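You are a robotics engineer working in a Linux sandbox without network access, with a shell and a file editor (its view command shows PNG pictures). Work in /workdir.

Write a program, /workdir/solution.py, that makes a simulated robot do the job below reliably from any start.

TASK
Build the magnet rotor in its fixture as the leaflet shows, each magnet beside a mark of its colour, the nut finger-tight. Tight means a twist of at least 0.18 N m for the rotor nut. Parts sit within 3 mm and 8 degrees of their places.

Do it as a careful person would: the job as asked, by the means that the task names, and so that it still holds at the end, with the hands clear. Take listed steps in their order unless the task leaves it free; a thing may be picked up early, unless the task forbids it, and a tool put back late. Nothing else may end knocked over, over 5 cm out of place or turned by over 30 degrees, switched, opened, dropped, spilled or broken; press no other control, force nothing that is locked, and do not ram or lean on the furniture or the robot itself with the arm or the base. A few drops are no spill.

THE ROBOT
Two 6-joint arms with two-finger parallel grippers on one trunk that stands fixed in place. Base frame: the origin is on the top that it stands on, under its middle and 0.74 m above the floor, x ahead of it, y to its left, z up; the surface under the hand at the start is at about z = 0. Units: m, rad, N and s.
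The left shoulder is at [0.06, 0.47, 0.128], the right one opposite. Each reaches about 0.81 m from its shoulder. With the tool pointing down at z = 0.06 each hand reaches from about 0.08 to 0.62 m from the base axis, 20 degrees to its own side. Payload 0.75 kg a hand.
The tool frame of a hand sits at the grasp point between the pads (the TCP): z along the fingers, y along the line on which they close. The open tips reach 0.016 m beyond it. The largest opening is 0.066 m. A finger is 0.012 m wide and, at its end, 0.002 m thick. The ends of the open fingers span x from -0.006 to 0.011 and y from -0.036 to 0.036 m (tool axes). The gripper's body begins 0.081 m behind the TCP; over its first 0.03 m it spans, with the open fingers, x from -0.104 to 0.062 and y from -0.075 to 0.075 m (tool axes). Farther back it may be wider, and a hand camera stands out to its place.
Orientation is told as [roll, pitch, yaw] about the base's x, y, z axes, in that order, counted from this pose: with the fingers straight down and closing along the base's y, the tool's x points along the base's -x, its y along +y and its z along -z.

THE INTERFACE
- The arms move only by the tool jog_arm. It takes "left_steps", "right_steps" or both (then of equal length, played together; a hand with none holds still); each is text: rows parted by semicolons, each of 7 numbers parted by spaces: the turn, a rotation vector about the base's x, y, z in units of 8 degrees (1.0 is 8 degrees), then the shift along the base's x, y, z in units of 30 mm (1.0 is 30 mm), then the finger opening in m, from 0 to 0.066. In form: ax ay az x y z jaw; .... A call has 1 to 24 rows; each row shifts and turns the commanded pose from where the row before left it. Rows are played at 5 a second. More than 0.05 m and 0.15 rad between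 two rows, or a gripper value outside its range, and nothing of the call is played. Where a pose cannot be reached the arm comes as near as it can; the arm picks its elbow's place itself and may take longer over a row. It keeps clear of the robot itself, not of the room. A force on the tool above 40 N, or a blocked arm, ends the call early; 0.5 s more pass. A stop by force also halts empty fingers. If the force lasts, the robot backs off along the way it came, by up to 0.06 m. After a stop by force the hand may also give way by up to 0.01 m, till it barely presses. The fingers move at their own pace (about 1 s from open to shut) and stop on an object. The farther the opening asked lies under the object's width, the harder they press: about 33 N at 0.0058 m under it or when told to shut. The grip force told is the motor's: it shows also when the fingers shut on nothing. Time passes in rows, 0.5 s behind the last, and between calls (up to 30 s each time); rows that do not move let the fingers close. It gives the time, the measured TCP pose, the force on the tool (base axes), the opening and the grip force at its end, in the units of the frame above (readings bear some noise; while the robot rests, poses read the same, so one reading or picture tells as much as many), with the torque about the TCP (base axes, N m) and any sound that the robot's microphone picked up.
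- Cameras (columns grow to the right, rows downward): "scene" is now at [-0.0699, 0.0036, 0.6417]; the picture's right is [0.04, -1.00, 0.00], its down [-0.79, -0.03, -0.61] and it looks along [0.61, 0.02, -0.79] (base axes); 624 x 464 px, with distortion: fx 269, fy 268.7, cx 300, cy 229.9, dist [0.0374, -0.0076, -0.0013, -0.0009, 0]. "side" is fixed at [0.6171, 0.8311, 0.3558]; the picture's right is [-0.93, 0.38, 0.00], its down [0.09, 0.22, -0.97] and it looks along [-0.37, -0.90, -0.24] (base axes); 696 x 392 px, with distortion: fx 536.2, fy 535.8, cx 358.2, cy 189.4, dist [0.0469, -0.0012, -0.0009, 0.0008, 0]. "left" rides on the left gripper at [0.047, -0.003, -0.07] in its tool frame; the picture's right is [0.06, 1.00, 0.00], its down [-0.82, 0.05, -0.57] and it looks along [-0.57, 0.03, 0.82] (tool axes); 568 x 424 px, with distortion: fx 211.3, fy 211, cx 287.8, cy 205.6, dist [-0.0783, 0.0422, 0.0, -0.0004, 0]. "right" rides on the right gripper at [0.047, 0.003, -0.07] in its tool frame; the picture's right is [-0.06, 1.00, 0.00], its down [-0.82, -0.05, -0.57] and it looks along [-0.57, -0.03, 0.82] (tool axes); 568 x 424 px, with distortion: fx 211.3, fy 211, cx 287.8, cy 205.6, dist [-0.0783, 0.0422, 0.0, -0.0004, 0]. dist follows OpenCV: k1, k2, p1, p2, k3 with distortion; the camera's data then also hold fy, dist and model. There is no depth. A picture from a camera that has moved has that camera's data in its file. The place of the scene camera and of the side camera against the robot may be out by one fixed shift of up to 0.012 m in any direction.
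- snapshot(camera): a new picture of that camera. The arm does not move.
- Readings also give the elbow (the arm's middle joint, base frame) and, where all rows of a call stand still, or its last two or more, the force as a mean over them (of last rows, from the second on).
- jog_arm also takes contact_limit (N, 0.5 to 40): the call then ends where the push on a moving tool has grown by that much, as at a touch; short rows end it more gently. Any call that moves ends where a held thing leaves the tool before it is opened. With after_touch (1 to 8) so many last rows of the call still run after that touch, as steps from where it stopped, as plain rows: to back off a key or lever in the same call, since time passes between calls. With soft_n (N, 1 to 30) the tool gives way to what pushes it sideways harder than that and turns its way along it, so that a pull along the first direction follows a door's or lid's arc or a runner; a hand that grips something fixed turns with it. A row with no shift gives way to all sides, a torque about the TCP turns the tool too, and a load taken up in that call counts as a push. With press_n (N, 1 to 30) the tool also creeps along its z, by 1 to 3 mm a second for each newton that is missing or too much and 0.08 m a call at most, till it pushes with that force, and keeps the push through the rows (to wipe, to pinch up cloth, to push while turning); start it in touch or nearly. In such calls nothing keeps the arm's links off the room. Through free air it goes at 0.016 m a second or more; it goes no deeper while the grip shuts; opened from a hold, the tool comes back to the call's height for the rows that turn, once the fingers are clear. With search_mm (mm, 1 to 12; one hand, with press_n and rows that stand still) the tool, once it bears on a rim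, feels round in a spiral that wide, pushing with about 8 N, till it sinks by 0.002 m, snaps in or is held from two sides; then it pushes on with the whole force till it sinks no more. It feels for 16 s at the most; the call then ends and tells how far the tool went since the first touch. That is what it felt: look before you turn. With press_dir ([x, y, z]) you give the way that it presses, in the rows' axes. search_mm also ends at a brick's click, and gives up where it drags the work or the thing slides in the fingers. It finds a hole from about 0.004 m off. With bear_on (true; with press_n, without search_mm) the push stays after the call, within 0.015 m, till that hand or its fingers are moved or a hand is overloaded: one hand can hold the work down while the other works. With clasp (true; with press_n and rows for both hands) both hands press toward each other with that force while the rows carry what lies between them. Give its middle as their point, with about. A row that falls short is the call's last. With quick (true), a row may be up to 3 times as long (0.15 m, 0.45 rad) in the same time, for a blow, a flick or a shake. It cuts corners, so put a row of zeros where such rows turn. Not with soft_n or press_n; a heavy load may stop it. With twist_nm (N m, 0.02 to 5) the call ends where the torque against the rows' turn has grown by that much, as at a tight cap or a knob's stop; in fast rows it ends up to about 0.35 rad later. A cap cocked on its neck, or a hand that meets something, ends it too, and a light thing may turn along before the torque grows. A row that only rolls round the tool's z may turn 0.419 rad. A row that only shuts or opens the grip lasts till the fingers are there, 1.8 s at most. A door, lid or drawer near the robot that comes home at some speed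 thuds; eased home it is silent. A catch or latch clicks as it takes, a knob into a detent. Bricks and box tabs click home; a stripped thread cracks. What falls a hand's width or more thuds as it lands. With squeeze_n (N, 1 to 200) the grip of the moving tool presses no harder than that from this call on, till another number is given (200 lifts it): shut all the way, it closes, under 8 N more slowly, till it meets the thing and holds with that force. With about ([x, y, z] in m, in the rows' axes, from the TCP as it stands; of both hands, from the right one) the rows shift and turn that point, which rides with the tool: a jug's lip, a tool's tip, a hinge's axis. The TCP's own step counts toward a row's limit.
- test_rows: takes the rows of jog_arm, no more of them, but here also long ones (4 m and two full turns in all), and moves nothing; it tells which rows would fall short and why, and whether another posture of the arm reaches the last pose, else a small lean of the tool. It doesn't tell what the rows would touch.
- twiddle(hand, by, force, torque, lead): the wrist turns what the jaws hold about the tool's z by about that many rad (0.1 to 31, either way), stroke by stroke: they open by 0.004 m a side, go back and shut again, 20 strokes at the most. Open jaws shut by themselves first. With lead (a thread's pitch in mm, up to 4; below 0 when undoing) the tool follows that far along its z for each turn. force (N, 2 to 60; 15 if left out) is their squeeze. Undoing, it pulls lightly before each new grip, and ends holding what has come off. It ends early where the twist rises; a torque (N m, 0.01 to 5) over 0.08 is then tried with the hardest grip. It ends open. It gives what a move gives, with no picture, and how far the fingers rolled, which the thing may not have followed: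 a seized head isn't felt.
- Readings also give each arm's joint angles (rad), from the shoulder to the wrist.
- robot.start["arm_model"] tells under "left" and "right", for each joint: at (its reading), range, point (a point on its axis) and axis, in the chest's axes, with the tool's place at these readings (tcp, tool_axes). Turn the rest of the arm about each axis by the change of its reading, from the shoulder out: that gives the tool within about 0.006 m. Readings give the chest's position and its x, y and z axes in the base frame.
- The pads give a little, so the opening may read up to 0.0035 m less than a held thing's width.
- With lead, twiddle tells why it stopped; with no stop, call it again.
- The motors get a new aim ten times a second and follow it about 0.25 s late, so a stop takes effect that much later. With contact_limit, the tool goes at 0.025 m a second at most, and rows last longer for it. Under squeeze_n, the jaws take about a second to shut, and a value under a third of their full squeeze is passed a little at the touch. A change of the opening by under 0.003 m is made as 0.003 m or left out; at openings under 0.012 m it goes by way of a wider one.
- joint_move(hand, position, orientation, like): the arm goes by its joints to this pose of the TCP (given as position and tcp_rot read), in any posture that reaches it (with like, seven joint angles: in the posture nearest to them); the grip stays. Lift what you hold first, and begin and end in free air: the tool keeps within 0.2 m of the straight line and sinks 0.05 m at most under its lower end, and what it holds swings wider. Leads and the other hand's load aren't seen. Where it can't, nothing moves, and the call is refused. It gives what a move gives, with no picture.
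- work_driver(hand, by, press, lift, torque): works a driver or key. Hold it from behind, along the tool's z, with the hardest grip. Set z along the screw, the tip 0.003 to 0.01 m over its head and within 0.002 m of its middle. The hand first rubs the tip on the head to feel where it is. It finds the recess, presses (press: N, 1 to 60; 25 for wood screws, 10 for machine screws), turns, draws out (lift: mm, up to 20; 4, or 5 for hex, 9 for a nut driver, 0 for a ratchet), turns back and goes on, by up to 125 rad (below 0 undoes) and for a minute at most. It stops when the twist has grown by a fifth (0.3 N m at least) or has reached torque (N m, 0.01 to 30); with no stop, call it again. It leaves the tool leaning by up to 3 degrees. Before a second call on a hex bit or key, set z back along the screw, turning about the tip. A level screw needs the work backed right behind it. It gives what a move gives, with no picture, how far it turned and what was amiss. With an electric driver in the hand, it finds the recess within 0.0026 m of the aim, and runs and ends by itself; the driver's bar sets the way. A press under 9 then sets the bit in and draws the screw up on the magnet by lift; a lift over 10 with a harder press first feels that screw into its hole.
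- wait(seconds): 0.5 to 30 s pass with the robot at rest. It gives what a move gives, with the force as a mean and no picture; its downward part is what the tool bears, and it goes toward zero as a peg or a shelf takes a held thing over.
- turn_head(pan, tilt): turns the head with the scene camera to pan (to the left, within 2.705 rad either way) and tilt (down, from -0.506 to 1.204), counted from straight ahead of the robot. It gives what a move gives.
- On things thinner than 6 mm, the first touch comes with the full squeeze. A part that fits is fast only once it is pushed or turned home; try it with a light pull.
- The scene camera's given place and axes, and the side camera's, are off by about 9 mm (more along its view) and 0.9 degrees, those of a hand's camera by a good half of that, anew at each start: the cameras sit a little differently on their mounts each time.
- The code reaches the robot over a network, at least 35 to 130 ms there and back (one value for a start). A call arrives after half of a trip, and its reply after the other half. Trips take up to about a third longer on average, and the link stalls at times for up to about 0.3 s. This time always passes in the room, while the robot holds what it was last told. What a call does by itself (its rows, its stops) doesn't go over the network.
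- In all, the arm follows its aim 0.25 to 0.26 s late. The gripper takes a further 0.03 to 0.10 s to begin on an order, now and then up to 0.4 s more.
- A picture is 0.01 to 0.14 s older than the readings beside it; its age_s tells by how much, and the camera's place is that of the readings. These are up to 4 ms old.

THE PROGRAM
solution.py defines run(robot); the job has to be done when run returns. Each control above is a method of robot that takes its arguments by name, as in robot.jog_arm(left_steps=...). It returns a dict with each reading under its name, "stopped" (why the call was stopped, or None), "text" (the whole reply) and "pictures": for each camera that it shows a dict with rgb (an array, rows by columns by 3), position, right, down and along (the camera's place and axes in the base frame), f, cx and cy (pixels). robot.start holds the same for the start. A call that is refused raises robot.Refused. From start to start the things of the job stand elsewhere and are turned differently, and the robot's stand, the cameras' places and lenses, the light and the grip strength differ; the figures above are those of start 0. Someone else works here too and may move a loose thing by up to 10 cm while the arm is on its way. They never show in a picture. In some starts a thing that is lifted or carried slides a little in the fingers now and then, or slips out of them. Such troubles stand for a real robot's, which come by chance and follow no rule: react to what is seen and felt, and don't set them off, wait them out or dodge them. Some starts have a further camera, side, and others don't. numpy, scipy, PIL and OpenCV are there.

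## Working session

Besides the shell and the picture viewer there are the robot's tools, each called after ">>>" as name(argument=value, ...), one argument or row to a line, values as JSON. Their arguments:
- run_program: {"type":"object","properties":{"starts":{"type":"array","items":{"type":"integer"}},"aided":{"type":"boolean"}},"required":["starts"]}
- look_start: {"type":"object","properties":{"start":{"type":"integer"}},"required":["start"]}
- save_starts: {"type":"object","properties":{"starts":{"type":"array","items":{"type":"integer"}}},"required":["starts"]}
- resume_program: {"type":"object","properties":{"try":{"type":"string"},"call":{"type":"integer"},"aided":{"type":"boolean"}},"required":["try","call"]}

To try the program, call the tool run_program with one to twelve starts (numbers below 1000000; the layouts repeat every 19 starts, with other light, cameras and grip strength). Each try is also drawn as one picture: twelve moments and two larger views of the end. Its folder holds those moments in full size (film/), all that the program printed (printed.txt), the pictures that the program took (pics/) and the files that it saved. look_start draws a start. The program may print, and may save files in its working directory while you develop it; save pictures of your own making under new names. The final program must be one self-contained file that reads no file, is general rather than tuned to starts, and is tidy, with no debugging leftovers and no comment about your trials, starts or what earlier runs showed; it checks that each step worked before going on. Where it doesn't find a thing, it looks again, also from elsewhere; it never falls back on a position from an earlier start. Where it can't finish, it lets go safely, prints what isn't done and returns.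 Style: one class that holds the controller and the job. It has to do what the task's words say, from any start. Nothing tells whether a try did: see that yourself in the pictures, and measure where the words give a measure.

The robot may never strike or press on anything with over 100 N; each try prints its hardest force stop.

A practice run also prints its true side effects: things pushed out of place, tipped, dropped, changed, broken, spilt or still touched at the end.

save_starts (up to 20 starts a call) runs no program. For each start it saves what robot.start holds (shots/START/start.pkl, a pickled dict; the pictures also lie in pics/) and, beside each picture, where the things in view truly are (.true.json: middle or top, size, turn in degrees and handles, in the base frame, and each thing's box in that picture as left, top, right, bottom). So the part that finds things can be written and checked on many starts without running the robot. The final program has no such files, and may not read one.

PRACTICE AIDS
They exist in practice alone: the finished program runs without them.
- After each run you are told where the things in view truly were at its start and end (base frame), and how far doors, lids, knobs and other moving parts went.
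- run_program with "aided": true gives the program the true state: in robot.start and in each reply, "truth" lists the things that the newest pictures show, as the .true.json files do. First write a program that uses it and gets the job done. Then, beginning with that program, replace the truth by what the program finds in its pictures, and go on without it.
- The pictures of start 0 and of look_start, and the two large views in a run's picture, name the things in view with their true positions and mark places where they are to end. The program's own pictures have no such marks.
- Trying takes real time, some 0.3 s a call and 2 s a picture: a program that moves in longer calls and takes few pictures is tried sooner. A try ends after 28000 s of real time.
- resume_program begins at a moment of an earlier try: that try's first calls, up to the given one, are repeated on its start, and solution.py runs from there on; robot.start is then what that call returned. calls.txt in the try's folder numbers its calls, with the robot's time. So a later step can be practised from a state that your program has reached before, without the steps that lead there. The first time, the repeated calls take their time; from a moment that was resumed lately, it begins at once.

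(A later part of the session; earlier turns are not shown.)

```bash
cd /workdir && wc -l src/*.py && cat src/e_job.py
```

```text
   81 src/a_geom.py
  216 src/b_vision.py
  342 src/c_models.py
   98 src/c_search.py
  268 src/d_arm.py
  677 src/e_job.py
 1682 total

    def sight(self, arm, model, guess, span, cover=(), level=0.0, **options):
        """The pose of a thing that stands upright near a guess, or None where it does not show.

        Where its level is known, the sighting also corrects the arm's errors."""
        self.view = hide(self.look(arm), *cover)
        seen, quality = locate(self.view, model, guess, span)
        if quality < 0.5 or seen[2, 2] < np.cos(9 * DEG) or (level is not None and abs(seen[2, 3] - level) > 0.02):
            return None
        return seen if level is None else self.learn_errors(arm, self.view, seen, level, **options)

    # ------------------------------------------------------------ knowing the table
    # Places are kept as the scene camera gives them; each arm has its own shift against that.

    def shift(self, arm):
        return self.fixture_pose(arm)[:3, 3] - self.places["fixture"]

    def overviews(self):
        """Pictures of the whole table: from the head at several angles, then from the hands."""
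        for arm in self.arms:
            self.park(arm)
        for pan, tilt in ((0.0, 1.1), (0.4, 1.0), (-0.4, 1.0)):
            self.note(self.robot.turn_head(pan=pan, tilt=tilt))
            yield to_view(self.robot.snapshot(camera="scene")["pictures"]["scene"])
        for arm in self.arms:
            side = np.sign(arm.chain.points[1, 1])
            self.glide(arm, tool_pose([0.18, side * 0.26, 0.26], -side * 0.9))
            view = self.look(arm)
            self.park(arm)
            if "fixture" in self.places:
                view.pose = pose(-self.shift(arm)) @ view.pose
            yield view

    def find_station(self):
        for view in self.overviews():
            self.leaflet = leaflet_distance(view)
            found = [peaks(likeness(view, name) * (self.leaflet > 0), 1, least)
                     for name, least in (("fixture", 0.62), ("tray", 0.25))]
            if all(found):
                self.places["fixture"], self.places["tray"] = (best[0][0] for best in found)
                for arm in self.arms:
                    arm.errors[12:14] = self.places["fixture"][:2]
                return
        raise Trouble("the fixture and the magnet tray are not in sight")

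    def survey(self, wanted):
        """Finds the loose parts anew, and goes on looking until the wanted one is among them or in the tray."""
        names = [name for name in ("shaft", "core", "ring", "nut") if name not in self.mounted]
        names += [wanted] * (wanted in COLOURS)
        magnet_homes = (drum(0.035, 0.05, 0.1) + self.places["fixture"],
                        np.vstack([slab(-0.04, 0.04, 0.052, z) for z in (0.015, 0.05)]) + self.places["tray"])
        for view in self.overviews():
            free = (self.leaflet > 0) & (norm(CELLS) > 0.05)
            for name, half in (("fixture", (0.04, 0.05)), ("tray", (0.045, 0.065)), ("stand", (0.02, 0.02))):
                if name in self.places:
                    free &= (np.abs(CELLS - self.places[name])[..., :2] > half).any(-1)
            sought, options = names + ["stand"] * ("stand" not in self.places), []
            for name in sought:
                scores = likeness(hide(view, *magnet_homes) if name in COLOURS else view, name) * free
                for other, place in self.wrong:
                    scores[norm(CELLS - place) < 0.02 * (other == name)] *= 0.6
                options.append(peaks(scores, 3, 0.33) + [(None, 0.0)])
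            apart = (choice for choice in product(*options)
                     if all(a is None or b is None or norm(a - b) > 0.033 for (a, _), (b, _) in combinations(choice, 2)))
            for name, (place, _) in zip(sought, max(apart, key=lambda choice: sum(score for _, score in choice))):
                self.places.pop(name, None)
                if place is not None:
                    self.places[name] = place
            if wanted in self.places or self.pockets.get(wanted):
                return
        if wanted in COLOURS:
            self.pockets[wanted] = tray_pockets(wanted)
        raise Trouble(f"the {wanted} is not in sight")

    def obstacles(self, arm, skip):
        """Upright blocks as x, y, half length, half width, rounding and top."""
        sizes = {"fixture": [(0.05, 0.06, 0.001, 0.012), (0, 0, 0.026, BOSS_TOP)],
                 "tray": [(0.048, 0.066, 0.004, 0.007), (0.037, 0.049, 0.004, 0.047)],
                 "stand": [(0.03, 0.03, 0.005, 0.007), (0, 0, 0.024, STAND_TOP)]}
        sizes.update({name: [(0, 0, item.radius + 0.005, item.height)] for name, item in PARTS.items()})
        blocks = [(0, 0, 0, 0, 0.045, 0.09), (-0.015, 0, 0, 0, 0.02, 0.7)]
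        blocks += [(*other.chain.points[1, :2], 0, 0, 0.085, 0.2) for other in self.arms]
        for name, place in self.places.items():
            if name not in skip:
                blocks += [(*(place + self.shift(arm))[:2], *size) for size in sizes[name]]
        for name in set(self.mounted) - set(skip):
            blocks += [(*arm.errors[12:14], 0, 0, norm(solid[0, :2]), PARTS[name].seat + solid[:, 2].max())
                       for solid in PARTS[name].solids]
        return np.array(blocks)

    def clearance(self, arm, points, skip=()):
        blocks = self.obstacles(arm, skip)
        beside = norm(np.maximum(np.abs(points[:, None, :2] - blocks[:, :2]) - blocks[:, 2:4], 0)) - blocks[:, 4]
        leaning_back = points - self.shift(arm) - points[:, 2:] * X * np.tan(LEAFLET_LEAN)
        return min(np.maximum(beside, points[:, 2:] - blocks[:, 5]).min(),
                   np.maximum(self.leaflet[cell_of(leaning_back)], points[:, 2] - 0.28).min())

    # ------------------------------------------------------------ getting about

    def comfort(self, arm, tools, opening, skip=()):
        """How good some poses of a hand are: None if out of reach, else mostly their clearance."""
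        joints = [solve(arm.chain, tool) for tool in tools]
        if not all(within_reach(arm.chain, angles) for angles in joints):
            return None
        room = self.clearance(arm, np.vstack([apply(tool, hand_points(opening)) for tool in tools]), skip)
        stretch = max(0.0, 1.0 - min(angles[2] for angles in joints))
        refusals = sum(norm(gap(tools[0], barred) * [1, 1, 0, 0.2, 0.2, 0.2]) < 0.04 for barred in arm.barred)
        return room, min(4 * room - 0.018, room, 0.02) - 0.001 * abs(joints[0][5]) - 0.025 * stretch - 0.1 * refusals

    def travel(self, arm, goal, skip=()):
        """Goes up to the goal's height at least, over to it by a way that is clear, and down."""
        start = self.tool(arm)
        if start[2, 3] < goal[2, 3] - 0.005:
            self.glide(arm, at_height(start, self.highest(arm, start, goal[2, 3])), pace=0.015)
            start = self.tool(arm)
        points = hand_points(arm.jaw)
        if arm.load:
            points = np.vstack([points, *(apply(arm.held, solid) for solid in PARTS[arm.load].solids)])
        over = at_height(goal, self.highest(arm, goal, start[2, 3]))
        aside = pose([0.2, 0.5 * arm.chain.points[1, 1], max(start[2, 3], goal[2, 3])])
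        back = (start[:3, 3] - goal[:3, 3]) * [1, 1, 0]
        ways = [[pose(0.08 * back / norm(back)) @ over] * int(norm(back) > 0.12)]
        ways += [[pose(0.06 * bearing(angle * DEG)) @ over] for angle in range(0, 360, 60)]
        ways += [[pose(aside[:3, 3], frame[:3, :3]) for frame in (start, goal)] + way for way in ways]
        best, room = [], -1.0
        for way in ways:
            track = [arm.joints + arm.errors[:6]]
            if all(within_reach(arm.chain, solve(arm.chain, frame)) for frame in way):
                for frame in way + [over]:
                    track += list(self.track(arm, track[-1], frame, 0.012)[1:])
                rooms = [self.clearance(arm, apply(forward(arm.chain, joints)[0], points), skip) for joints in track]
                enough = min(0.012, rooms[0], rooms[-1]) - 0.002
                if min(rooms) > room:
                    best, room = way, min(rooms)
                if room >= enough:
                    break
        for frame in best:
            self.glide(arm, frame)
        self.glide(arm, over, pace=0.02)
        if over[2, 3] > goal[2, 3] + 0.005:
            self.glide(arm, goal, pace=0.02)

    def highest(self, arm, frame, height):
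        """The greatest height up to a given one at which a pose is within reach."""
        while height > frame[2, 3] and not within_reach(arm.chain, solve(arm.chain, at_height(frame, height))):
            height -= 0.004
        return max(height, frame[2, 3])

    def park(self, arm):
        goal = tool_pose([0.24, 0.9 * arm.chain.points[1, 1], 0.25], 0.0)
        if norm(gap(self.tool(arm), goal)[:3]) > 0.03:
            if self.leaflet is None or "fixture" not in self.places:
                self.glide(arm, goal)
            else:
                self.travel(arm, at_height(goal, 0.19))
                self.glide(arm, goal)

    def take_turn(self, arm):
        """Sends the other arm out of the way. An arm's first turn starts with a look at the fixture."""
        self.park(self.arms[arm is self.arms[0]])
        if arm.knows_fixture:
            return
        arm.jaw = OPEN
        toward = heading(self.places["fixture"] - arm.chain.points[1])
        for height, yaw, span in ((HOVER, 0.5 * toward, 55), (0.13, 0.0, 15)):
            spots = (tool_pose(self.fixture_pose(arm)[:3, 3] - back * bearing(toward) + height * Z, yaw)
                     for back in np.arange(0, 0.3, 0.01))
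            spot = next(spot for spot in spots if within_reach(arm.chain, solve(arm.chain, pose(0.02 * Z) @ spot)))
            if self.clearance(arm, apply(spot, hand_points(OPEN))) > 0.01 or not arm.knows_fixture:
                self.travel(arm, spot)
                self.sight_fixture(arm, span)
                arm.knows_fixture = True

    def load_solids(self, arm):
        return [apply(self.tool(arm) @ arm.held, solid) for solid in PARTS[arm.load].solids] if arm.load else []

    def sight_fixture(self, arm, span=25, spared=()):
        for span in (span, span + 25):
            seen = self.sight(arm, partial(rotor_edges, built=self.mounted, spared=spared), self.fixture_pose(arm), span,
                              self.load_solids(arm), known=IN_PLACE)
            if seen is not None:
                return seen
        raise Trouble(f"the {arm.side} hand does not see the fixture")

    # ------------------------------------------------------------ planning

    def seat_of(self, arm, name, slot):
        """Where a part belongs, as far as it is known without a new look."""
        return self.fixture_pose(arm) @ pose(PARTS[name].seat * Z) @ in_slot(slot)

    def carry_height(self, name):
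        """How high a part's foot is carried."""
        return {"shaft": 0.065, "red": 0.110, "blue": 0.110}.get(name, 0.143)

    def plan_mounting(self, arm, name, held, seat):
        """The best way round for a held part on its seat, as merit and pose, or None."""
        item, options = PARTS[name], []
        for angle in item.turns:
            turned = seat @ turn(angle * Z)
            tools = [at_height(turned, height) @ inverse(held) for height in (item.seat + item.stop, self.carry_height(name))]
            rating = self.comfort(arm, tools, item.width + 0.004, ("fixture", *PARTS))
            if rating and rating[0] > 0:
                options.append((rating[1], turned))
        return max(options, key=lambda option: option[0], default=None)

    def plan_grips(self, arm, name, where, leans=(0.0,), skip=()):
        """The ways in which an arm can take a part, as merit, room, and the part's pose in the hand."""
        item, options = PARTS[name], []
        for lean, yaw in product(leans, item.grips):
            held = inverse(grip_pose(item, yaw, lean))
            tool = where @ inverse(held)
            rating = self.comfort(arm, [tool, at_height(tool, max(HOVER - 0.02, tool[2, 3]))], approach_opening(item),
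                                  (name, *skip))
            if rating:
                askew = {"shaft": abs(yaw), "nut": 2 * abs(np.sin(3 * yaw))}.get(name, 0.0)
                options.append((rating[1] - 0.015 * abs(lean) - 0.004 * askew, rating[0], held))
        return sorted(options, key=lambda option: -option[0])

    def plan_direct(self, arm, name, where, slot, skip=()):
        """The best grip with which an arm can both take a part and mount it, as merit and pose, or None."""
        options, seat = [], self.seat_of(arm, name, slot)
        for merit, room, held in self.plan_grips(arm, name, where, skip=skip):
            key_in_view = name != "shaft" or held[0, 0] < -0.7
            mounting = room > 0.002 and key_in_view and self.plan_mounting(arm, name, held, seat)
            if mounting:
                options.append((merit + mounting[0], held))
            if len(PARTS[name].turns) > 2:
                break
        return max(options, key=lambda option: option[0], default=None)

    def plan_pick(self, name, place, yaw, slot, arms, skip=()):
        """The arm and the grip for a part, and whether that arm can go on to mount it."""
        wheres = [(arm, pose(place + self.shift(arm)) @ turn(yaw * Z)) for arm in arms]
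        direct = [(plan, arm) for arm, where in wheres for plan in [self.plan_direct(arm, name, where, slot, skip)] if plan]
        if direct:
            (_, held), arm = max(direct, key=lambda option: option[0][0])
            return arm, held, True
        others = [(option, arm) for arm, where in wheres
                  for option in self.plan_grips(arm, name, where, (0.0, 0.3, -0.3, 0.55, -0.55), skip)[:1]]
        if not others:
            self.wrong.append((name, self.places.pop(name, place)))
            raise Trouble(f"the {name} is out of reach")
        (_, _, held), arm = max(others, key=lambda option: option[0][0])
        return arm, held, False

    def plan_spot(self, arm, slot):
        """A free spot to stand the held part on, if possible one from which an arm can mount it."""
        name, item, now = arm.load, PARTS[arm.load], self.tool(arm) @ arm.held
        middle = self.places["fixture"]
        spots = [np.array([x, y, 0.0]) for x in np.arange(0.06, 0.46, 0.02) for y in np.arange(-0.36, 0.37, 0.02)]
        rooms = [self.clearance(arm, (spot + self.shift(arm))[None] + 0.003 * Z, (name,)) - item.radius for spot in spots]
        spans = [max(norm((spot - other.chain.points[1])[:2]) for other in (arm, self.nearest_arm())) for spot in spots]
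        order = np.argsort([-min(room, 0.05) + 0.1 * norm(spot - middle) + 0.5 * max(span - 0.49, 0)
                            for spot, room, span in zip(spots, rooms, spans)])
        usable = []
        for spot in (spots[index] for index in order if rooms[index] > 0.015 and spans[index] < 0.55):
            for yaw in np.radians([0, 60, -60, 120, -120, 180]):
< truncated lines 265-371 >
...ight - item.tips + 0.006
        if name != "shaft":
            self.travel(arm, self.hover(arm, where @ inverse(held)))
        arm.jaw = approach_opening(item)
        self.settle(arm, pose((above + 0.01) * Z) @ where, held, pace=0.02)
        model = partial(item.edges, covered=POCKET * (level > 0)) if name in COLOURS else item.edges
        for last in (False, True):
            seen = self.sight(arm, model, where, 10, level=None if name in COLOURS else level, doubts=item.doubts)
            if seen is None or (name in COLOURS and not shows_magnet(self.view, seen, name)):
                raise Trouble(f"the {name} is no longer where it was")
            if name == "nut":
                seen = seen @ turn(hexagon_turn(self.view, seen) * Z)
            where = self.stand_up(seen, name, level, where if name in ("shaft", "ring") else None)
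            if not last:
                self.glide(arm, pose(above * Z) @ where @ inverse(held), pace=0.003)
        return where

    def grasp(self, arm, name, where, held):
        """Sinks the open fingers around a part and shuts them on it."""
        self.sink(arm, where, held, 0.008, 0.004)
        if self.sink(arm, where, held)[2] < 0.004:
            self.grip(arm, 0.0)
        if not -0.004 < arm.width - PARTS[name].width < 0.005 or arm.width < 0.002:
            raise Trouble(f"the fingers did not close on the {name}")
        arm.load, arm.held = name, inverse(self.tool(arm)) @ where
        arm.held[1, 3] = 0.0

    def stand_up(self, seen, name, level, like):
        """A sighted pose made upright and moved along the line of sight to its known level."""
        top = apply(seen, (COLLAR_TOP if name == "shaft" else PARTS[name].height) * Z)
        ray, rise = top - self.view.pose[:3, 3], top[2] - seen[2, 3]
        if name not in ("core", "shaft"):
            top = top + ray * (level + rise - top[2]) / ray[2]
        return pose(top - rise * Z) @ turn(heading((seen if like is None else like)[:3, 0]) * Z)

    def check_load(self, arm, fresh=False):
        """Checks that the part is still held, and sees how it sits in the fingers now."""
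        name, item = arm.load, PARTS[arm.load]
        view, tool = self.look(arm), self.tool(arm)
        if arm.width < max(item.width - 0.005, 0.002):
            arm.load = None
            raise Trouble(f"the {name} has slipped out of the fingers")
        before = tool @ arm.held
        if name in COLOURS:
            seen, quality = slid_magnet(view, before, name)
            seen = fit(view, item.edges, seen, [0.001, 0.0004, 0.002, 0.01, 0.05, 0.01], (2, 1.5))[0]
            change = np.abs(gap(np.eye(4), inverse(before) @ seen))
            if not fresh and (change < [0.0007, 0.0005, 0.0022, 0.04, 0.05, 0.04]).all():
                seen = before
        else:
            seen, quality = slid_part(view, tool, arm.held, name)
        if quality < 0.5:
            return
        if name == "shaft":
            angle, shown = key_turn([(view, seen)])
            seen = seen @ turn(angle * Z * (shown and abs(wrap(angle)) > 9 * DEG))
        arm.held = inverse(tool) @ seen

    def let_go(self, arm):
        tool = self.tool(arm)
        self.ease(arm)
        self.grip(arm, release_opening(arm.width))
        arm.load = None
        self.glide(arm, pose(0.012 * Z) @ tool, pace=0.004, free=False)
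        self.glide(arm, at_height(tool, self.highest(arm, tool, max(HOVER, tool[2, 3] + 0.012))), pace=0.015)

    def put_down(self, arm, slot):
        """Stands the held part on a free spot."""
        name = arm.load
        where = self.plan_spot(arm, slot)
        self.travel(arm, at_height(where, 0.07) @ inverse(arm.held))
        self.settle(arm, at_height(where, 0.02), arm.held, 0.003, 0.015)
        self.check_load(arm)
        self.glide(arm, at_height(where, 0.009) @ inverse(arm.held), pace=0.003)
        self.sink(arm, where, arm.held, -0.01, gain=0.2)
        where = at_height(upright(self.tool(arm) @ arm.held), 0.0)
        self.remember(arm, name, where)
        self.let_go(arm)
        self.post = None

    def sight_seat(self, arm, name, slot):
        if slot is None:
            return self.sight_fixture(arm) @ pose(PARTS[name].seat * Z)
        return self.sight_core(arm) @ in_slot(slot)

    def sight_core(self, arm):
        """The mounted core's pose."""
        level = PARTS["core"].seat
        cover = self.load_solids(arm) + [apply(self.fixture_pose(arm), drum(0.0085, 0.098, 0.13))]
        for span in (20, 45):
            seen = self.sight(arm, partial(core_edges, filled=self.slots), self.fixture_pose(arm) @ pose(level * Z),
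                              span, cover, level, known=ON_AXIS)
            if seen is not None:
                return seen
        raise Trouble("the core does not show on the shaft")

    def mount(self, arm, slot):
        """Carries the held part to the rotor and fits it."""
        name, item = arm.load, PARTS[arm.load]
        rough = self.seat_of(arm, name, slot)
        plan = self.plan_mounting(arm, name, arm.held, rough)
        if plan is None:
            raise Trouble(f"the {name} cannot be mounted as it is held")
        way_round, seat = inverse(rough) @ plan[1], plan[1]
        self.travel(arm, at_height(seat, self.carry_height(name)) @ inverse(arm.held))
        self.post = arm, seat @ inverse(arm.held)
        for attempt in range(8):
            self.settle(arm, pose((item.mouth + 0.013) * Z) @ seat, arm.held)
            for last in (False, True):
                self.check_load(arm)
                seat = self.sight_seat(arm, name, slot) @ way_round
                if not last:
                    self.glide(arm, pose((item.mouth + 0.008) * Z) @ seat @ inverse(arm.held), pace=0.003)
            miss = self.sink(arm, seat, arm.held, item.mouth + 0.002)
            if norm(miss[:2]) > item.aim * (1 + 0.15 * attempt):
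                continue
            rolls = np.radians([6, 12, 18] if len(item.turns) == 1 else [3])
            miss = self.sink(arm, seat, arm.held, max(item.mouth - 0.006, item.stop), rolls=rolls)
            if miss[2] < item.mouth - 0.004:
                miss = self.sink(arm, seat, arm.held, item.stop, 0.004, 0.2, 8.0, rolls)
            if miss[2] < item.enough:
                return
            self.glide(arm, pose((item.mouth + 0.013 - miss[2]) * Z) @ self.tool(arm), pace=0.005, free=False)
        raise Trouble(f"the {name} does not go in")

    def roll_range(self, arm):
        """How far back and how far on the hand can turn where it is, as clockwise angles of its last joint."""
        ends = []
        for step in (-0.1, 0.1):
            joints = arm.joints + arm.errors[:6]
            while True:
                following = joints + step * arm.chain.sense * LAST_JOINT
                points = apply(forward(arm.chain, following)[0], hand_points(0.04))
                if abs(following[5]) > 2.85 or self.clearance(arm, points, PARTS) < 0.012:
                    break
                joints = following
            ends.append(arm.chain.sense * (joints[5] - arm.errors[5]))
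        return ends

    def tighten(self, arm):
        """Runs the nut down in strokes, each with a new grip on its flats, until it takes the twist."""
        item, flat = PARTS["nut"], 60 * DEG
        held = inverse(tool_pose((0.0035 + TIPS) * Z, 0.0))
        first, last = self.roll_range(arm)
        arm.load, heights = None, []
        while len(heights) < 8 or heights[-1] < heights[-7] - 0.001:
            self.ease(arm)
            self.grip(arm, approach_opening(item))
            self.roll(arm, -flat * np.floor((arm.chain.sense * arm.joints[5] - first) / flat + 0.1))
            seen, height = self.sight_fitted(arm, "nut", None)
            if seen is None:
                raise Trouble("the nut does not show on the shaft")
            heights.append(height)
            askew, seated = wrap(gap(seen, self.tool(arm) @ held)[5], flat), height < HOME
            if seated and abs(askew) > 7 * DEG:
                self.roll(arm, askew)
            nut = pose(seen[:3, 3]) @ turn(heading((self.tool(arm) @ held)[:3, 0]) * Z)
            for _ in range(8):
                miss = gap(self.tool(arm) @ held, nut)[:3]
                if norm(miss * [1, 1, 0.6]) < 0.001:
                    break
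                self.nudge(arm, held, np.r_[np.clip(0.6 * miss, -0.002, 0.002), 0, 0, 0])
            self.grip(arm, 0.0)
            if arm.width > item.width - 0.004:
                met = not self.roll(arm, last - arm.chain.sense * arm.joints[5], twist_nm=0.2)
                if met and seated and self.twist_nut(arm) > TIGHT:
                    self.tight = True
                    self.centre_rotor(arm)
                    return
        raise Trouble("the nut does not run down")

    def twist_nut(self, arm):
        """Twists the nut hard, but not so hard that it forces the fingers apart. Returns a twist read twice."""
        width, twists = arm.width, [0.0, 0.0]
        while len(twists) < 20 and twists[-1] < 1.5 * TIGHT and arm.width < width + 0.0005:
            self.roll(arm, 0.02)
            twists.append(arm.twist)
        return sorted(twists)[-2]

    def centre_rotor(self, arm):
        """Tightening has turned the rotor to the end of its key's play. This takes it back to the middle."""
        start = arm.joints[5]
        for _ in range(16):
            if abs(arm.joints[5] - start) > KEY_PLAY or arm.twist < -0.15:
                return
            self.roll(arm, -0.015)

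    # ------------------------------------------------------------ checking

    def sight_fitted(self, arm, name, slot):
        """The pose of a part on the rotor and its height over its seat, both None where it does not show there."""
        if slot is None:
            rotor = self.sight_fixture(arm, spared=[name])
            seen = fit_on_shaft(self.view, rotor, name)
            return seen, None if seen is None else (inverse(rotor) @ seen)[2, 3] - PARTS[name].seat
        seat = self.sight_core(arm) @ in_slot(slot)
        height = magnet_height(self.view, seat, name)
        return None if height is None else seat @ pose(height * Z), height

    def inspect(self, name, slot):
        """Looks for a part from where a hand last brought it over the rotor, then from either side of that."""
        arm, tool = self.post
        self.take_turn(arm)
        self.grip(arm, OPEN)
        for aside in (0.0, 0.7, -0.7):
            spot = self.hover(arm, tool @ turn(aside * Z))
            if aside and (self.comfort(arm, [spot], OPEN) or [0])[0] < 0.005:
                continue
            if norm(gap(self.tool(arm), spot) * [1, 1, 1, 0, 0, 0.1]) > 0.025:
                self.travel(arm, spot)
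            seen, height = self.sight_fitted(arm, name, slot)
            if seen is not None:
                return seen, height
        return None, None

    def regrip(self, name, where):
        """Takes hold again of a part that sits on the rotor."""
        arm, item = self.post[0], PARTS[name]
        held = min((inverse(grip_pose(item, yaw, 0.0)) for yaw in item.grips),
                   key=lambda grip: norm(gap(self.post[1], where @ inverse(grip))[3:]))
        self.grip(arm, release_opening(item.width))
        self.settle(arm, pose(0.025 * Z) @ upright(where), held)
        self.misled = True  # until the fingers bear the sighting out
        self.grasp(arm, name, upright(where), held)
        self.misled = False
        return arm

    # ------------------------------------------------------------ the job

    def fetch(self, name, slot):
        """Gets a part into a hand that can mount it, by way of the table if need be."""
        for _ in range(3):
            if slot is None or (self.mishap and name not in self.places):
                self.survey(name)
            arm, direct = self.pick_loose(name, slot) if name in self.places else self.pick_magnet(name, slot)
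            self.glide(arm, pose(0.025 * Z) @ self.tool(arm), pace=0.005)
            self.check_load(arm, True)
            if direct:
                return arm
            self.put_down(arm, slot)
        raise Trouble(f"the {name} cannot be held so that it can be mounted")

    def free_hands(self, slot):
        """Lifts the hands clear, and stands a part that is still held on the table."""
        for arm in self.arms:
            if not arm.jaw and not arm.load:
                self.let_go(arm)
            tool = self.tool(arm)
            if tool[2, 3] < HOVER - 0.015 or arm.load or arm.adrift:
                self.glide(arm, at_height(tool, self.highest(arm, tool, HOVER + 0.025)), pace=0.008, free=False)
            if arm.adrift:
                self.renew_aim(arm)
            if arm.load:
                self.put_down(arm, slot)

    def advance(self, name, slot):
        """Does what a part needs next, from wherever it is now. Returns True once it is seen to be home."""
        self.free_hands(slot)
        seen, height = self.inspect(name, slot) if self.post and not self.misled else (None, None)
        self.misled = False
        if seen is None:
            arm = self.fetch(name, slot)
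            self.mount(arm, slot)
        elif height < (HOME if slot is None else 0.008) and (self.tight or name != "nut"):
            self.mounted.append(name)
            self.slots += [slot] * (slot is not None)
            self.post, self.mishap = None, False
            return True
        else:
            arm = self.regrip(name, seen)
            if name != "nut":
                raise Trouble(f"the {name} did not go home")
        if name == "nut":
            self.tighten(arm)
        self.let_go(arm)
        return False

    def get_ready(self):
        for arm in self.arms:
            self.park(arm)
            self.calibrate_camera(arm)
        self.find_station()
        return True

    def withdraw(self):
        self.free_hands(None)
        for arm in self.arms:
            self.park(arm)
        return True

    def persist(self, tries, action, *arguments):
        """Repeats an action until it reports success. Returns whether it did."""
        for _ in range(tries):
            try:
                if action(*arguments):
                    return True
            except (Trouble, self.robot.Refused) as trouble:
                print(f"Trouble: {trouble}")
                self.mishap = True
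        return False

    def build(self):
        if self.persist(3, self.get_ready):
            for name, slot in STEPS:
                if not self.persist(12, self.advance, name, slot):
                    break
        if not self.persist(4, self.withdraw):
            print("Not done: drawing the hands back.")
        left = [name + " magnet" * (name in COLOURS) for name, _ in STEPS[len(self.mounted):]]
        print(f"Not done: fitting the {', '.join(left)}." if left else "The rotor is built and its nut is tight.")


def run(robot):
    RotorBuilder(robot).build()
```

```bash
cd /workdir && sed -n 225,335p src/e_job.py
```

```text
            if mounting:
                options.append((merit + mounting[0], held))
            if len(PARTS[name].turns) > 2:
                break
        return max(options, key=lambda option: option[0], default=None)

    def plan_pick(self, name, place, yaw, slot, arms, skip=()):
        """The arm and the grip for a part, and whether that arm can go on to mount it."""
        wheres = [(arm, pose(place + self.shift(arm)) @ turn(yaw * Z)) for arm in arms]
        direct = [(plan, arm) for arm, where in wheres for plan in [self.plan_direct(arm, name, where, slot, skip)] if plan]
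        if direct:
            (_, held), arm = max(direct, key=lambda option: option[0][0])
            return arm, held, True
        others = [(option, arm) for arm, where in wheres
                  for option in self.plan_grips(arm, name, where, (0.0, 0.3, -0.3, 0.55, -0.55), skip)[:1]]
        if not others:
            self.wrong.append((name, self.places.pop(name, place)))
            raise Trouble(f"the {name} is out of reach")
        (_, _, held), arm = max(others, key=lambda option: option[0][0])
        return arm, held, False

    def plan_spot(self, arm, slot):
        """A free spot to stand the held part on, if possible one from which an arm can mount it."""
        name, item, now = arm.load, PARTS[arm.load], self.tool(arm) @ arm.held
        middle = self.places["fixture"]
        spots = [np.array([x, y, 0.0]) for x in np.arange(0.06, 0.46, 0.02) for y in np.arange(-0.36, 0.37, 0.02)]
        rooms = [self.clearance(arm, (spot + self.shift(arm))[None] + 0.003 * Z, (name,)) - item.radius for spot in spots]
        spans = [max(norm((spot - other.chain.points[1])[:2]) for other in (arm, self.nearest_arm())) for spot in spots]
        order = np.argsort([-min(room, 0.05) + 0.1 * norm(spot - middle) + 0.5 * max(span - 0.49, 0)
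                            for spot, room, span in zip(spots, rooms, spans)])
        usable = []
        for spot in (spots[index] for index in order if rooms[index] > 0.015 and spans[index] < 0.55):
            for yaw in np.radians([0, 60, -60, 120, -120, 180]):
                where = pose(spot + self.shift(arm)) @ turn((heading(now[:3, 0]) + yaw) * Z)
                tools = [at_height(where, height) @ inverse(arm.held) for height in (0.0, 0.07)]
                rating = self.comfort(arm, tools, approach_opening(item), (name,))
                if rating and rating[0] > 0.008 and rating[1] > -0.05:
                    usable.append(where)
                    if any(self.plan_direct(other, name, pose(self.shift(other) - self.shift(arm)) @ where, slot)
                           for other in self.arms):
                        return where
        if not usable:
            raise Trouble(f"there is no free spot for the {name}")
        return usable[0]

    def nearest_arm(self):
        return min(self.arms, key=lambda arm: norm(arm.chain.points[1] - self.places["fixture"]))

    # ------------------------------------------------------------ handling

    def find_key(self, arm, where):
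        """Looks at the standing shaft from several sides. Returns its pose and whether its key showed."""
        tools = [tool_pose(where[:3, 3] + 0.095 * Z, yaw) for yaw in np.radians(np.arange(0, 360, 30))]
        tools = [tool for tool in tools if (self.comfort(arm, [tool], OPEN, ("shaft",)) or [0])[0] > 0.008]
        tools.sort(key=lambda tool: solve(arm.chain, tool)[5] * -np.sign(arm.joints[5] + 1e-9))
        self.settle(arm, pose(where[:3, 3] + 0.095 * Z, self.tool(arm)[:3, :3]), np.eye(4), 0.004, 0.02)
        sightings = []
        for tool in tools:
            self.glide(arm, pose(where[:3, 3] + 0.095 * Z, tool[:3, :3]))
            seen = self.sight(arm, shaft_edges, pose(where[:3, 3]), 10, level=where[2, 3], doubts=PARTS["shaft"].doubts)
            if seen is None:
                raise Trouble("the shaft is no longer where it was")
            where = pose(seen[:3, 3])
            sightings.append((self.view, where @ swing(Z, seen[:3, 2])))
        angle, shown = key_turn(sightings)
        return where @ turn(angle * Z), shown

    def sight_part(self, arm, name, guess):
        """The pose of a part that stands on the table near a guess, turned as the part is, or None."""
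        item, span = PARTS[name], 40
        if name in COLOURS:
            view = self.look(arm)
            fits = [locate(view, item.edges, guess @ turn(angle * Z), span) for angle in np.radians(range(0, 180, 20))]
            best = np.argmax([quality + 0.1 * (index == 0) for index, (_, quality) in enumerate(fits)])
            seen = self.sight(arm, item.edges, fits[best][0], 4, level=None)
            found = seen is not None and shows_magnet(self.view, seen, name)
            return self.stand_up(seen, name, 0.0, None) if found else None
        if name == "core":
            view = self.look(arm)
            guess = slide(view, core_rims, guess, span)
            guess, span = fit(view, core_rims, guess, [0.015] * 3 + [0.03, 0.03, 1e-4], (6, 4, 2))[0], 4
            guess = guess @ turn(best_turn([(view, guess)], core_edges, 120 * DEG)[0] * Z)
        seen = self.sight(arm, item.edges, guess, span, doubts=item.doubts)
        if seen is not None and name == "core":
            seen = max((seen @ turn(third * 120 * DEG * Z) for third in range(3)),
                       key=lambda frame: support(self.view, frame, keyway_edges))
        if seen is not None and name == "nut":
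            seen = seen @ turn(hexagon_turn(self.view, seen) * Z)
        return seen

    def pick_loose(self, name, slot):
        """Takes a part from the table. Returns the arm and whether it can mount the part."""
        for _ in range(3):
            place, yaw = self.places[name], self.yaws.get(name, 0.0)
            arm, held, _ = self.plan_pick(name, place, yaw, slot, self.arms)
            self.take_turn(arm)
            where = pose(place + self.shift(arm)) @ turn(yaw * Z)
            arm.jaw = OPEN
            self.travel(arm, self.hover(arm, where @ inverse(held)))
            where = self.sight_part(arm, name, where)
            if where is None:
                self.wrong.append((name, self.places.pop(name)))
                raise Trouble(f"the {name} is not where it seemed to be")
            self.remember(arm, name, where)
            if norm(self.places[name] - place) < 0.025 and (slot is None or abs(wrap(self.yaws[name] - yaw, np.pi)) < 0.3):
                break
        where, sure = self.find_key(arm, where) if name == "shaft" else (upright(where), True)
        _, held, direct = self.plan_pick(name, self.places[name], heading(where[:3, 0]), slot, [arm])
        del self.places[name]
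        self.grasp(arm, name, self.close_in(arm, name, where, held), held)
        return arm, direct and sure
```

```bash
cd /workdir && cat src/a_geom.py src/b_vision.py src/c_search.py
```

```text
"""Builds the magnet rotor: shaft, core, red magnets, blue magnets, balance ring, nut."""
from functools import partial
from itertools import combinations, product
from types import SimpleNamespace

import cv2
import numpy as np
from scipy.ndimage import maximum_filter1d
from scipy.spatial.transform import Rotation

MM, DEG = 1e-3, np.pi / 180
X, Y, Z = np.eye(3)
DOWN = np.diag([-1.0, 1.0, -1.0])


# ---------------------------------------------------------------- poses (4 x 4 matrices)

def pose(position=(0, 0, 0), axes=None):
    result = np.eye(4)
    result[:3, 3] = position
    if axes is not None:
        result[:3, :3] = axes
    return result


def turn(vector):
    return pose(axes=cv2.Rodrigues(np.asarray(vector, float))[0])


def twist(six):
    return pose(six[:3]) @ turn(six[3:])


def inverse(frame):
    return pose(-frame[:3, :3].T @ frame[:3, 3], frame[:3, :3].T)


def apply(frame, points):
    return np.asarray(points, float) @ frame[:3, :3].T + frame[:3, 3]


def gap(start, end):
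    """Shift and rotation vector, in the outer axes, that take one pose to another."""
    return np.r_[end[:3, 3] - start[:3, 3], Rotation.from_matrix(end[:3, :3] @ start[:3, :3].T).as_rotvec()]


def norm(vector):
    return np.linalg.norm(vector, axis=-1)


def wrap(angle, period=2 * np.pi):
    return (angle + period / 2) % period - period / 2


def heading(vector):
    return np.arctan2(vector[1], vector[0])


def bearing(angle):
    return np.array([np.cos(angle), np.sin(angle), 0.0])


def swing(start, end):
    """The least rotation that takes one direction to another."""
    axis = np.cross(start, end)
    return turn(axis / (norm(axis) + 1e-12) * np.arctan2(norm(axis), np.dot(start, end)))


def upright(frame):
    return pose(frame[:3, 3], swing(frame[:3, 2], Z)[:3, :3] @ frame[:3, :3])


def at_height(frame, height):
    return pose((height - frame[2, 3]) * Z) @ frame


def tool_pose(position, yaw, lean=0.0):
    """Fingers down with the camera behind; a lean tips the fingers forward, along the yaw."""
    return pose(position) @ turn(yaw * Z) @ turn(-lean * Y) @ pose(axes=DOWN)


# ---------------------------------------------------------------- pictures and edge fitting

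GAMMA = 2.2
BENCH_HUE = np.array([-0.18, 0.0, -0.17])


def balanced(rgb):
    """A picture freed of its colour cast, by the green of the bench top. Glare stays white."""
    rgb = np.asarray(rgb, np.float32)
    logs = np.log(rgb[::4, ::4].reshape(-1, 3) + 10)
    hues = logs - logs[:, 1:2]
    bench = (logs.argmax(1) == 1) & (hues.sum(1) < -0.2) & (logs[:, 1] > 4.3)
    cast = np.median(hues[bench], 0) - BENCH_HUE if bench.mean() > 0.03 else np.zeros(3)
    return np.clip(rgb * np.exp(-1.06 * np.clip(cast, -0.2, 0.2)), 255 - 2 * (255 - rgb), 255).astype(np.float32)


def to_view(picture):
    axes = Rotation.from_matrix(np.c_[picture["right"], picture["down"], picture["along"]]).as_matrix()
    image = balanced(picture["rgb"])
    return SimpleNamespace(image=image, light=image ** GAMMA, pose=pose(picture["position"], axes),
                           focus=np.array([picture["f"], picture.get("fy", picture["f"])]),
                           middle=np.array([picture["cx"], picture["cy"]]),
                           lens=np.array(picture.get("dist", np.zeros(5)), float), hidden=None)


def project(view, points):
    local = apply(inverse(view.pose), points)
    x, y = (np.clip(local[..., i] / np.maximum(local[..., 2], 1e-3), -2.2, 2.2) for i in (0, 1))
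    r = x * x + y * y
    k1, k2, p1, p2, k3 = view.lens
    scale = 1 + r * (k1 + r * (k2 + r * k3))
    bent = [x * scale + 2 * p1 * x * y + p2 * (r + 2 * x * x), y * scale + p1 * (r + 2 * y * y) + 2 * p2 * x * y]
    return np.stack(bent, -1) * view.focus + view.middle


def sample(image, pixels):
    grid = pixels.astype(np.float32).reshape(-1, pixels.shape[-2], 2)
    values = cv2.remap(image, grid[..., 0], grid[..., 1], cv2.INTER_LINEAR, borderMode=cv2.BORDER_REPLICATE)
    return values.reshape(pixels.shape[:-1] + image.shape[2:])


def in_sight(view, pixels):
    size = np.array(view.image.shape[1::-1])
    inside = ((pixels > 2) & (pixels < size - 3)).all(-1)
    if view.hidden is not None:
        column, row = np.moveaxis(np.clip(pixels, 0, size - 1).astype(int), -1, 0)
        inside &= view.hidden[row, column] == 0
    return inside


def hide(view, *solids):
    """The same view with the convex hulls of some point sets marked as covered."""
    hidden = np.zeros(view.image.shape[:2], np.uint8) if view.hidden is None else view.hidden.copy()
    for points in solids:
        hull = cv2.convexHull(np.round(project(view, points)).astype(np.int32))
        cv2.fillConvexPoly(hidden, hull, 1)
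        cv2.polylines(hidden, [hull], True, 1, 4)
    return SimpleNamespace(**{**vars(view), "hidden": hidden})


def outline_pixels(view, frame, edges):
    """Where edge points fall in the picture, with the outward normal and the tangent there."""
    pixels = project(view, apply(frame, edges[:, :3]))
    along = project(view, apply(frame, edges[:, :3] + 1e-4 * edges[:, 3:6])) - pixels
    along /= norm(along)[:, None] + 1e-12
    return pixels, np.c_[-along[:, 1], along[:, 0]], along


def trace(view, frame, edges, reach):
    """The picture's edge next to each model point, within reach pixels, of the colour step it asks for."""
    pixels, out, along = outline_pixels(view, frame, edges)
    steps = np.arange(-reach - 2, reach + 2.1, 0.5)
    strip = (pixels[:, None, None] + steps[:, None, None] * out[:, None, None]
             + np.array([-1.5, -0.5, 0.5, 1.5])[:, None] * along[:, None, None])
    profile = sample(view.light, strip).mean(2)
    level = (profile.mean((1, 2), keepdims=True) + 20 ** GAMMA) ** (1 - 1 / GAMMA)
    change = (profile[:, 5:-1] - profile[:, 1:-5]) / (GAMMA * level)
    slope = np.where(edges[:, 6:].any(1)[:, None], (change * edges[:, None, 6:]).sum(-1), 0.4 * norm(change))
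    steps, middle = steps[4:-4], slope[:, 1:-1]
    peaks = (middle >= slope[:, 2:]) & (middle > slope[:, :-2]) & (middle > 3)
    merit = peaks * np.sqrt(np.abs(middle)) * np.exp(-0.5 * (steps / reach) ** 2)
    best, rows = merit.argmax(1), np.arange(len(edges))
    before, at, after = (slope[rows, best + i] for i in range(3))
    offset = steps[best] + 0.25 * (before - after) / np.minimum(before - 2 * at + after, -1e-6) * (merit.max(1) > 0)
    visible = in_sight(view, pixels)
    return pixels + offset[:, None] * out, out, visible & (merit.max(1) > 0), visible


def fit(view, model, guess, doubt, reaches=(4, 3, 2, 1.5)):
    """Pose of a model from its edges. doubt: how far the guess may be out along and about its own axes.

    Returns the pose and the share of the visible edge points that agree with it."""
    six, doubt = np.zeros(6), np.asarray(doubt, float)
    for reach in reaches:
        edges = model(apply(inverse(guess @ twist(six)), view.pose[:3, 3]))
        found, out, good, visible = trace(view, guess @ twist(six), edges, reach)
        if good.sum() < 8:
            return guess, 0.0

        def misses(values):
            return ((project(view, apply(guess @ twist(values), edges[good, :3])) - found[good]) * out[good]).sum(1)

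        slopes = np.array([(misses(six + 1e-5 * unit) - misses(six)) / 1e-5 for unit in np.eye(6)]).T
        for _ in range(5):
            miss = misses(six)
            weight = 1 / (1 + (miss / (reach / 4)) ** 2) / max(0.8, reach / 2) ** 2
            six -= np.linalg.solve(slopes.T @ (slopes * weight[:, None]) + np.diag(doubt ** -2),
                                   slopes.T @ (weight * miss) + six / doubt ** 2)
    agree = np.sum(np.abs(misses(six)) < 0.8)
    return guess @ twist(six), agree / max(visible.sum(), 0.3 * len(edges))


def support(view, frame, model):
    """How much of a model's colour steps the picture shows at this very pose."""
    edges = model(apply(inverse(frame), view.pose[:3, 3]))
    if not len(edges):
        return 0.0
    pixels, out, _ = outline_pixels(view, frame, edges)
    left, right = sample(view.image, np.stack([pixels - 1.2 * out, pixels + 1.2 * out]))
    return np.clip(((right - left) * edges[:, 6:]).sum(1), -8, 12) @ in_sight(view, pixels)


def best_turn(sightings, model, period=2 * np.pi):
    """The turn about a thing's own axis that its pictures support best, and the lead over any other."""
    angles = np.arange(0, period, 2 * DEG)
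    scores = np.array([sum(support(view, frame @ turn(angle * Z), model) for view, frame in sightings)
                       for angle in angles])
    scores = (2 * scores + np.roll(scores, 1) + np.roll(scores, -1)) / 4
    best = angles[scores.argmax()]
    return best, scores.max() - scores[np.abs(wrap(angles - best, period)) > 20 * DEG].max()


def slide(view, model, guess, span):
    """Shifts a guess across the line of sight, by up to span pixels, to where its edges fit best."""
    edges = model(apply(inverse(guess), view.pose[:3, 3]))
    pixels, out, _ = outline_pixels(view, guess, edges)
    smooth = cv2.GaussianBlur(view.image, (0, 0), 1.3)
    slopes = np.stack([cv2.Sobel(smooth, -1, *order) / 8 for order in ((1, 0), (0, 1))], -1)
    if view.hidden is not None:
        slopes[view.hidden > 0] = 0
    slopes = np.pad(slopes, ((2 * span, 2 * span), (2 * span, 2 * span), (0, 0), (0, 0)))
    votes = np.zeros((2 * span + 1, 2 * span + 1))
    for (column, row), normal, colour in zip(np.round(pixels).astype(int) + span, out, edges[:, 6:]):
        patch = slopes[max(row, 0):row + 2 * span + 1, max(column, 0):column + 2 * span + 1]
        if min(row, column) >= 0 and patch.shape[:2] == votes.shape:
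            across = patch @ normal
            step = across @ colour if colour.any() else 0.3 * norm(across)
            votes += np.clip(step, -2, 5) - np.minimum(0.15 * norm(patch @ [normal[1], -normal[0]]), 2.5)
    row, column = np.unravel_index(votes.argmax(), votes.shape)
    centre = apply(guess, edges[:, :3].mean(0))
    sight = centre - view.pose[:3, 3]
    across = np.linalg.svd(sight[None])[2][1:]
    per_metre = (project(view, centre + 1e-4 * across) - project(view, centre)) / 1e-4
    return pose(np.linalg.solve(per_metre.T, [column - span, row - span]) @ across) @ guess


def locate(view, model, guess, span):
    """The pose of a model that shows within span pixels of a guess, and the quality of that fit.

    The guess may be out by a shift, by a turn of the camera, or by a tilt."""
    def starts():
        eye, slid = view.pose[:3, 3], slide(view, model, guess, span)
        yield from (slid, guess, pose(eye) @ swing(guess[:3, 3] - eye, slid[:3, 3] - eye) @ pose(-eye) @ guess)
        if best[1] < 0.7:
            yield from (slide(view, model, guess @ turn(3 * DEG * axis), span) for axis in (X, Y, -X, -Y))

    best = guess, 0.0
    for start in starts():
        rough, _ = fit(view, model, start, [0.015] * 3 + [0.05] * 3, (8, 5, 3))
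        seen, quality = fit(view, model, rough, [0.01] * 3 + [0.03] * 3)
        if quality > best[1] + 0.03:
            best = seen, quality
        if best[1] > 0.85:
            break
    return best


# Edge models are rows of point, tangent and the colour step from the tangent's left to its right.
ANY = (0.0, 0.0, 0.0)
TO_TABLE = (-1.0, 1.0, 0.0)
TO_BRIGHT = (0.2, 0.2, 0.2)
TO_DARK = (-0.2, -0.2, -0.2)
FROM_BRASS = (-0.9, 0.5, 0.3)
FROM_YELLOW = (-0.25, -0.25, 0.5)
FROM_COLOUR = {"red": (-0.5, 0.25, 0.25), "blue": (0.4, 0.1, -0.5)}


def line(start, end, count, step, trim=0.12):
    start, end = np.array(start, float), np.array(end, float)
    share = np.linspace(trim, 1 - trim, count)[:, None]
    return np.c_[start + share * (end - start), np.tile(np.r_[(end - start) / norm(end - start), step], (count, 1))]


def arc(radius, height, count, step, first=0.0, last=2 * np.pi):
    angle = first + (last - first) * (np.arange(count) + 0.5) / count
    cos, sin = np.cos(angle), np.sin(angle)
    return np.c_[radius * cos, radius * sin, np.full(count, height), -sin, cos, 0 * cos, np.tile(step, (count, 1))]


def oblong(x0, x1, half, height, counts, step, trim=0.15):
    corners = [(x0, -half, height), (x1, -half, height), (x1, half, height), (x0, half, height)]
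    return np.vstack([line(corners[i], corners[(i + 1) % 4], counts[i % 2], step, trim) for i in range(4)])


def flanks(eye, radius, low, high, count, step):
    """The two lines along which an upright cylinder is seen to end."""
    spread = np.arccos(min(radius / max(norm(eye[:2]), 1e-6), 1.0))
    right, left = (radius * bearing(heading(eye) + side * spread) for side in (1, -1))
    return np.vstack([line(right + low * Z, right + high * Z, count, step),
                      line(left + high * Z, left + low * Z, count, step)])


def moved(frame, edges):
    return np.c_[apply(frame, edges[:, :3]), edges[:, 3:6] @ frame[:3, :3].T, edges[:, 6:]]




# ---------------------------------------------------------------- coarse search over the whole table

CELL = 0.002
CELLS = np.stack(np.meshgrid(np.arange(-0.2, 0.76, CELL), np.arange(-0.56, 0.56, CELL), [0.0], indexing="ij"), -1)[:, :, 0]


def plan(view, height):
    """The picture laid out on a level plane, as maps from 0 to 1 of what each cell looks like."""
    pixels = project(view, CELLS + height * Z)
    seen = in_sight(view, pixels) & (apply(inverse(view.pose), CELLS + height * Z)[..., 2] > 0.05)
    red, green, blue = np.moveaxis(np.log(sample(view.image, pixels) + 12), -1, 0)
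    table = seen & (green - red > 0.12) & (green > blue - 0.05)
    if table.sum() < 500:
        table = seen | ~seen
    warm, light = red - green - np.median((red - green)[table]), green - np.median(green[table])
    yellow = (red + green) / 2 - blue - np.median(((red + green) / 2 - blue)[table])
    maps = dict(thing=(warm - 0.05) / 0.13, light=light / 2 + 0.5, yellow=(yellow - 0.05) / 0.25,
                glare=(red - 5.35) / 0.15, red=(red - green - 0.25) / 0.25, blue=(blue - green - 0.15) / 0.2)
    return SimpleNamespace(**{name: (np.clip(cells, 0, 1) * seen).astype(np.float32) for name, cells in maps.items()})


def band(cells, inner, outer):
    """For each cell, the mean of a map between two distances from it."""
    steps = np.arange(-int(outer / CELL), int(outer / CELL) + 1) * CELL
    distance = np.hypot(steps[:, None], steps)
    kernel = ((distance >= inner) & (distance <= outer)).astype(np.float32)
    return cv2.filter2D(cells, -1, kernel / kernel.sum())


def patch(cells, half_x, half_y, x=0.0, y=0.0):
    """For each cell, the mean of a map over an oblong at some offset from it."""
    means = cv2.blur(cells, (2 * round(half_y / CELL) + 1, 2 * round(half_x / CELL) + 1))
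    return np.roll(means, (-round(x / CELL), -round(y / CELL)), (0, 1))


def likeness(view, name):
    """For each cell, how much the picture looks as if the named thing stood there."""
    if name == "fixture":
        top = plan(view, PLATE_TOP)
        ends = np.minimum(*(patch(top.thing * (1 - top.light), 0.025, 0.008, 0, side * 0.048) for side in (1, -1)))
        label = patch(top.yellow * top.thing, 0.003, 0.024, -0.038) - patch(top.yellow, 0.003, 0.024, -0.026)
        return np.minimum(2 * ends, 1) * (label + 0.3) * (1.1 - band(top.thing, 0.08, 0.09))
    if name == "tray":
        top = plan(view, 0.036)
        return np.minimum(patch(top.red, 0.01, 0.05, -0.026), patch(top.blue, 0.01, 0.05, 0.026)) * 4
    if name in COLOURS:
        return band(getattr(plan(view, 0.025), name), 0, 0.006)
    if name == "stand":
        foot, top = plan(view, 0.005), plan(view, STAND_TOP)
        hole = band(top.light, 0.011, 0.016) - band(top.light, 0, 0.005)
        return (patch(foot.thing * np.minimum(2.2 * foot.light, 1), 0.028, 0.028) - band(foot.thing, 0.05, 0.06)
                - band(foot.yellow, 0, 0.028) + 2 * np.minimum(hole, 0.3))
    if name == "nut":
        top = plan(view, NUT_HEIGHT)
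        hole = band(top.light, 0.008, 0.011) - band(top.light, 0, 0.004)
        return (band(top.thing, 0.007, 0.012) - 1.5 * band(top.thing, 0.017, 0.023) - band(top.yellow, 0, 0.012)
                + 2 * np.minimum(hole, 0.3) - 0.2)
    top = plan(view, {"shaft": COLLAR_TOP, "core": CORE_HEIGHT, "ring": RING_HEIGHT}[name])
    body, brass = np.maximum(top.thing, top.blue), top.thing * np.maximum(top.yellow, top.glare)
    disc = band(body, 0.012, 0.027) - band(body, 0.032, 0.038)
    if name == "core":
        slots = band(top.light, 0.025, 0.028) + band(top.light, 0.011, 0.016) - 2 * band(top.light, 0.019, 0.023)
        hole = band(top.light, 0.011, 0.016) - band(top.light, 0, 0.005)
        return disc - band(brass, 0.018, 0.024) + np.minimum(2 * slots, 0.2) + np.minimum(2 * hole, 0.2) - 0.2
    disc = (disc + band(brass, 0.013, 0.026) - band(brass, 0.031, 0.036)) / 2
    if name == "ring":
        return disc * (0.7 + 0.3 * np.minimum(6 * (band(top.light, 0.012, 0.018) - band(top.light, 0, 0.005)), 1))
    thread = plan(view, 0.105)
    return disc * (0.7 + 0.3 * band(thread.thing * (1 - np.maximum(thread.yellow, thread.glare)), 0, 0.005))


def leaflet_distance(view):
    """For each cell, how far it lies outside the stretch of table that the standing leaflet covers."""
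    top = plan(view, 0.0)
    paper = (cv2.blur(top.thing * (top.light > 0.42) * (CELLS[..., 0] > 0.2), (5, 5)) > 0.5).astype(np.uint8)
    paper = cv2.morphologyEx(paper, cv2.MORPH_OPEN, np.ones((7, 7), np.uint8))
    outlines = cv2.findContours(paper, cv2.RETR_EXTERNAL, cv2.CHAIN_APPROX_SIMPLE)[0]
    large = [outline for outline in outlines if cv2.contourArea(outline) * CELL ** 2 > 0.012]
    paper = cv2.drawContours(np.zeros_like(paper), large, -1, 1, cv2.FILLED)
    paper = cv2.morphologyEx(paper, cv2.MORPH_OPEN, cv2.getStructuringElement(cv2.MORPH_ELLIPSE, (35, 35)))
    outside, inside = (np.minimum(cv2.distanceTransform(cells, cv2.DIST_L2, 5), 500) for cells in (1 - paper, paper))
    return (outside - inside) * CELL - 0.008


def cell_of(points):
    index = np.clip(np.round((points - CELLS[0, 0])[..., :2] / CELL), 0, np.array(CELLS.shape[:2]) - 1)
    return tuple(np.moveaxis(index.astype(int), -1, 0))


def peaks(scores, count, least):
    """The best places on a map of scores, each with its score."""
    scores, places = scores.copy(), []
    while len(places) < count and scores.max() > least:
        places.append((CELLS[np.unravel_index(scores.argmax(), scores.shape)], scores.max()))
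        scores[norm(CELLS - places[-1][0]) < 0.03] = 0
    return places
```

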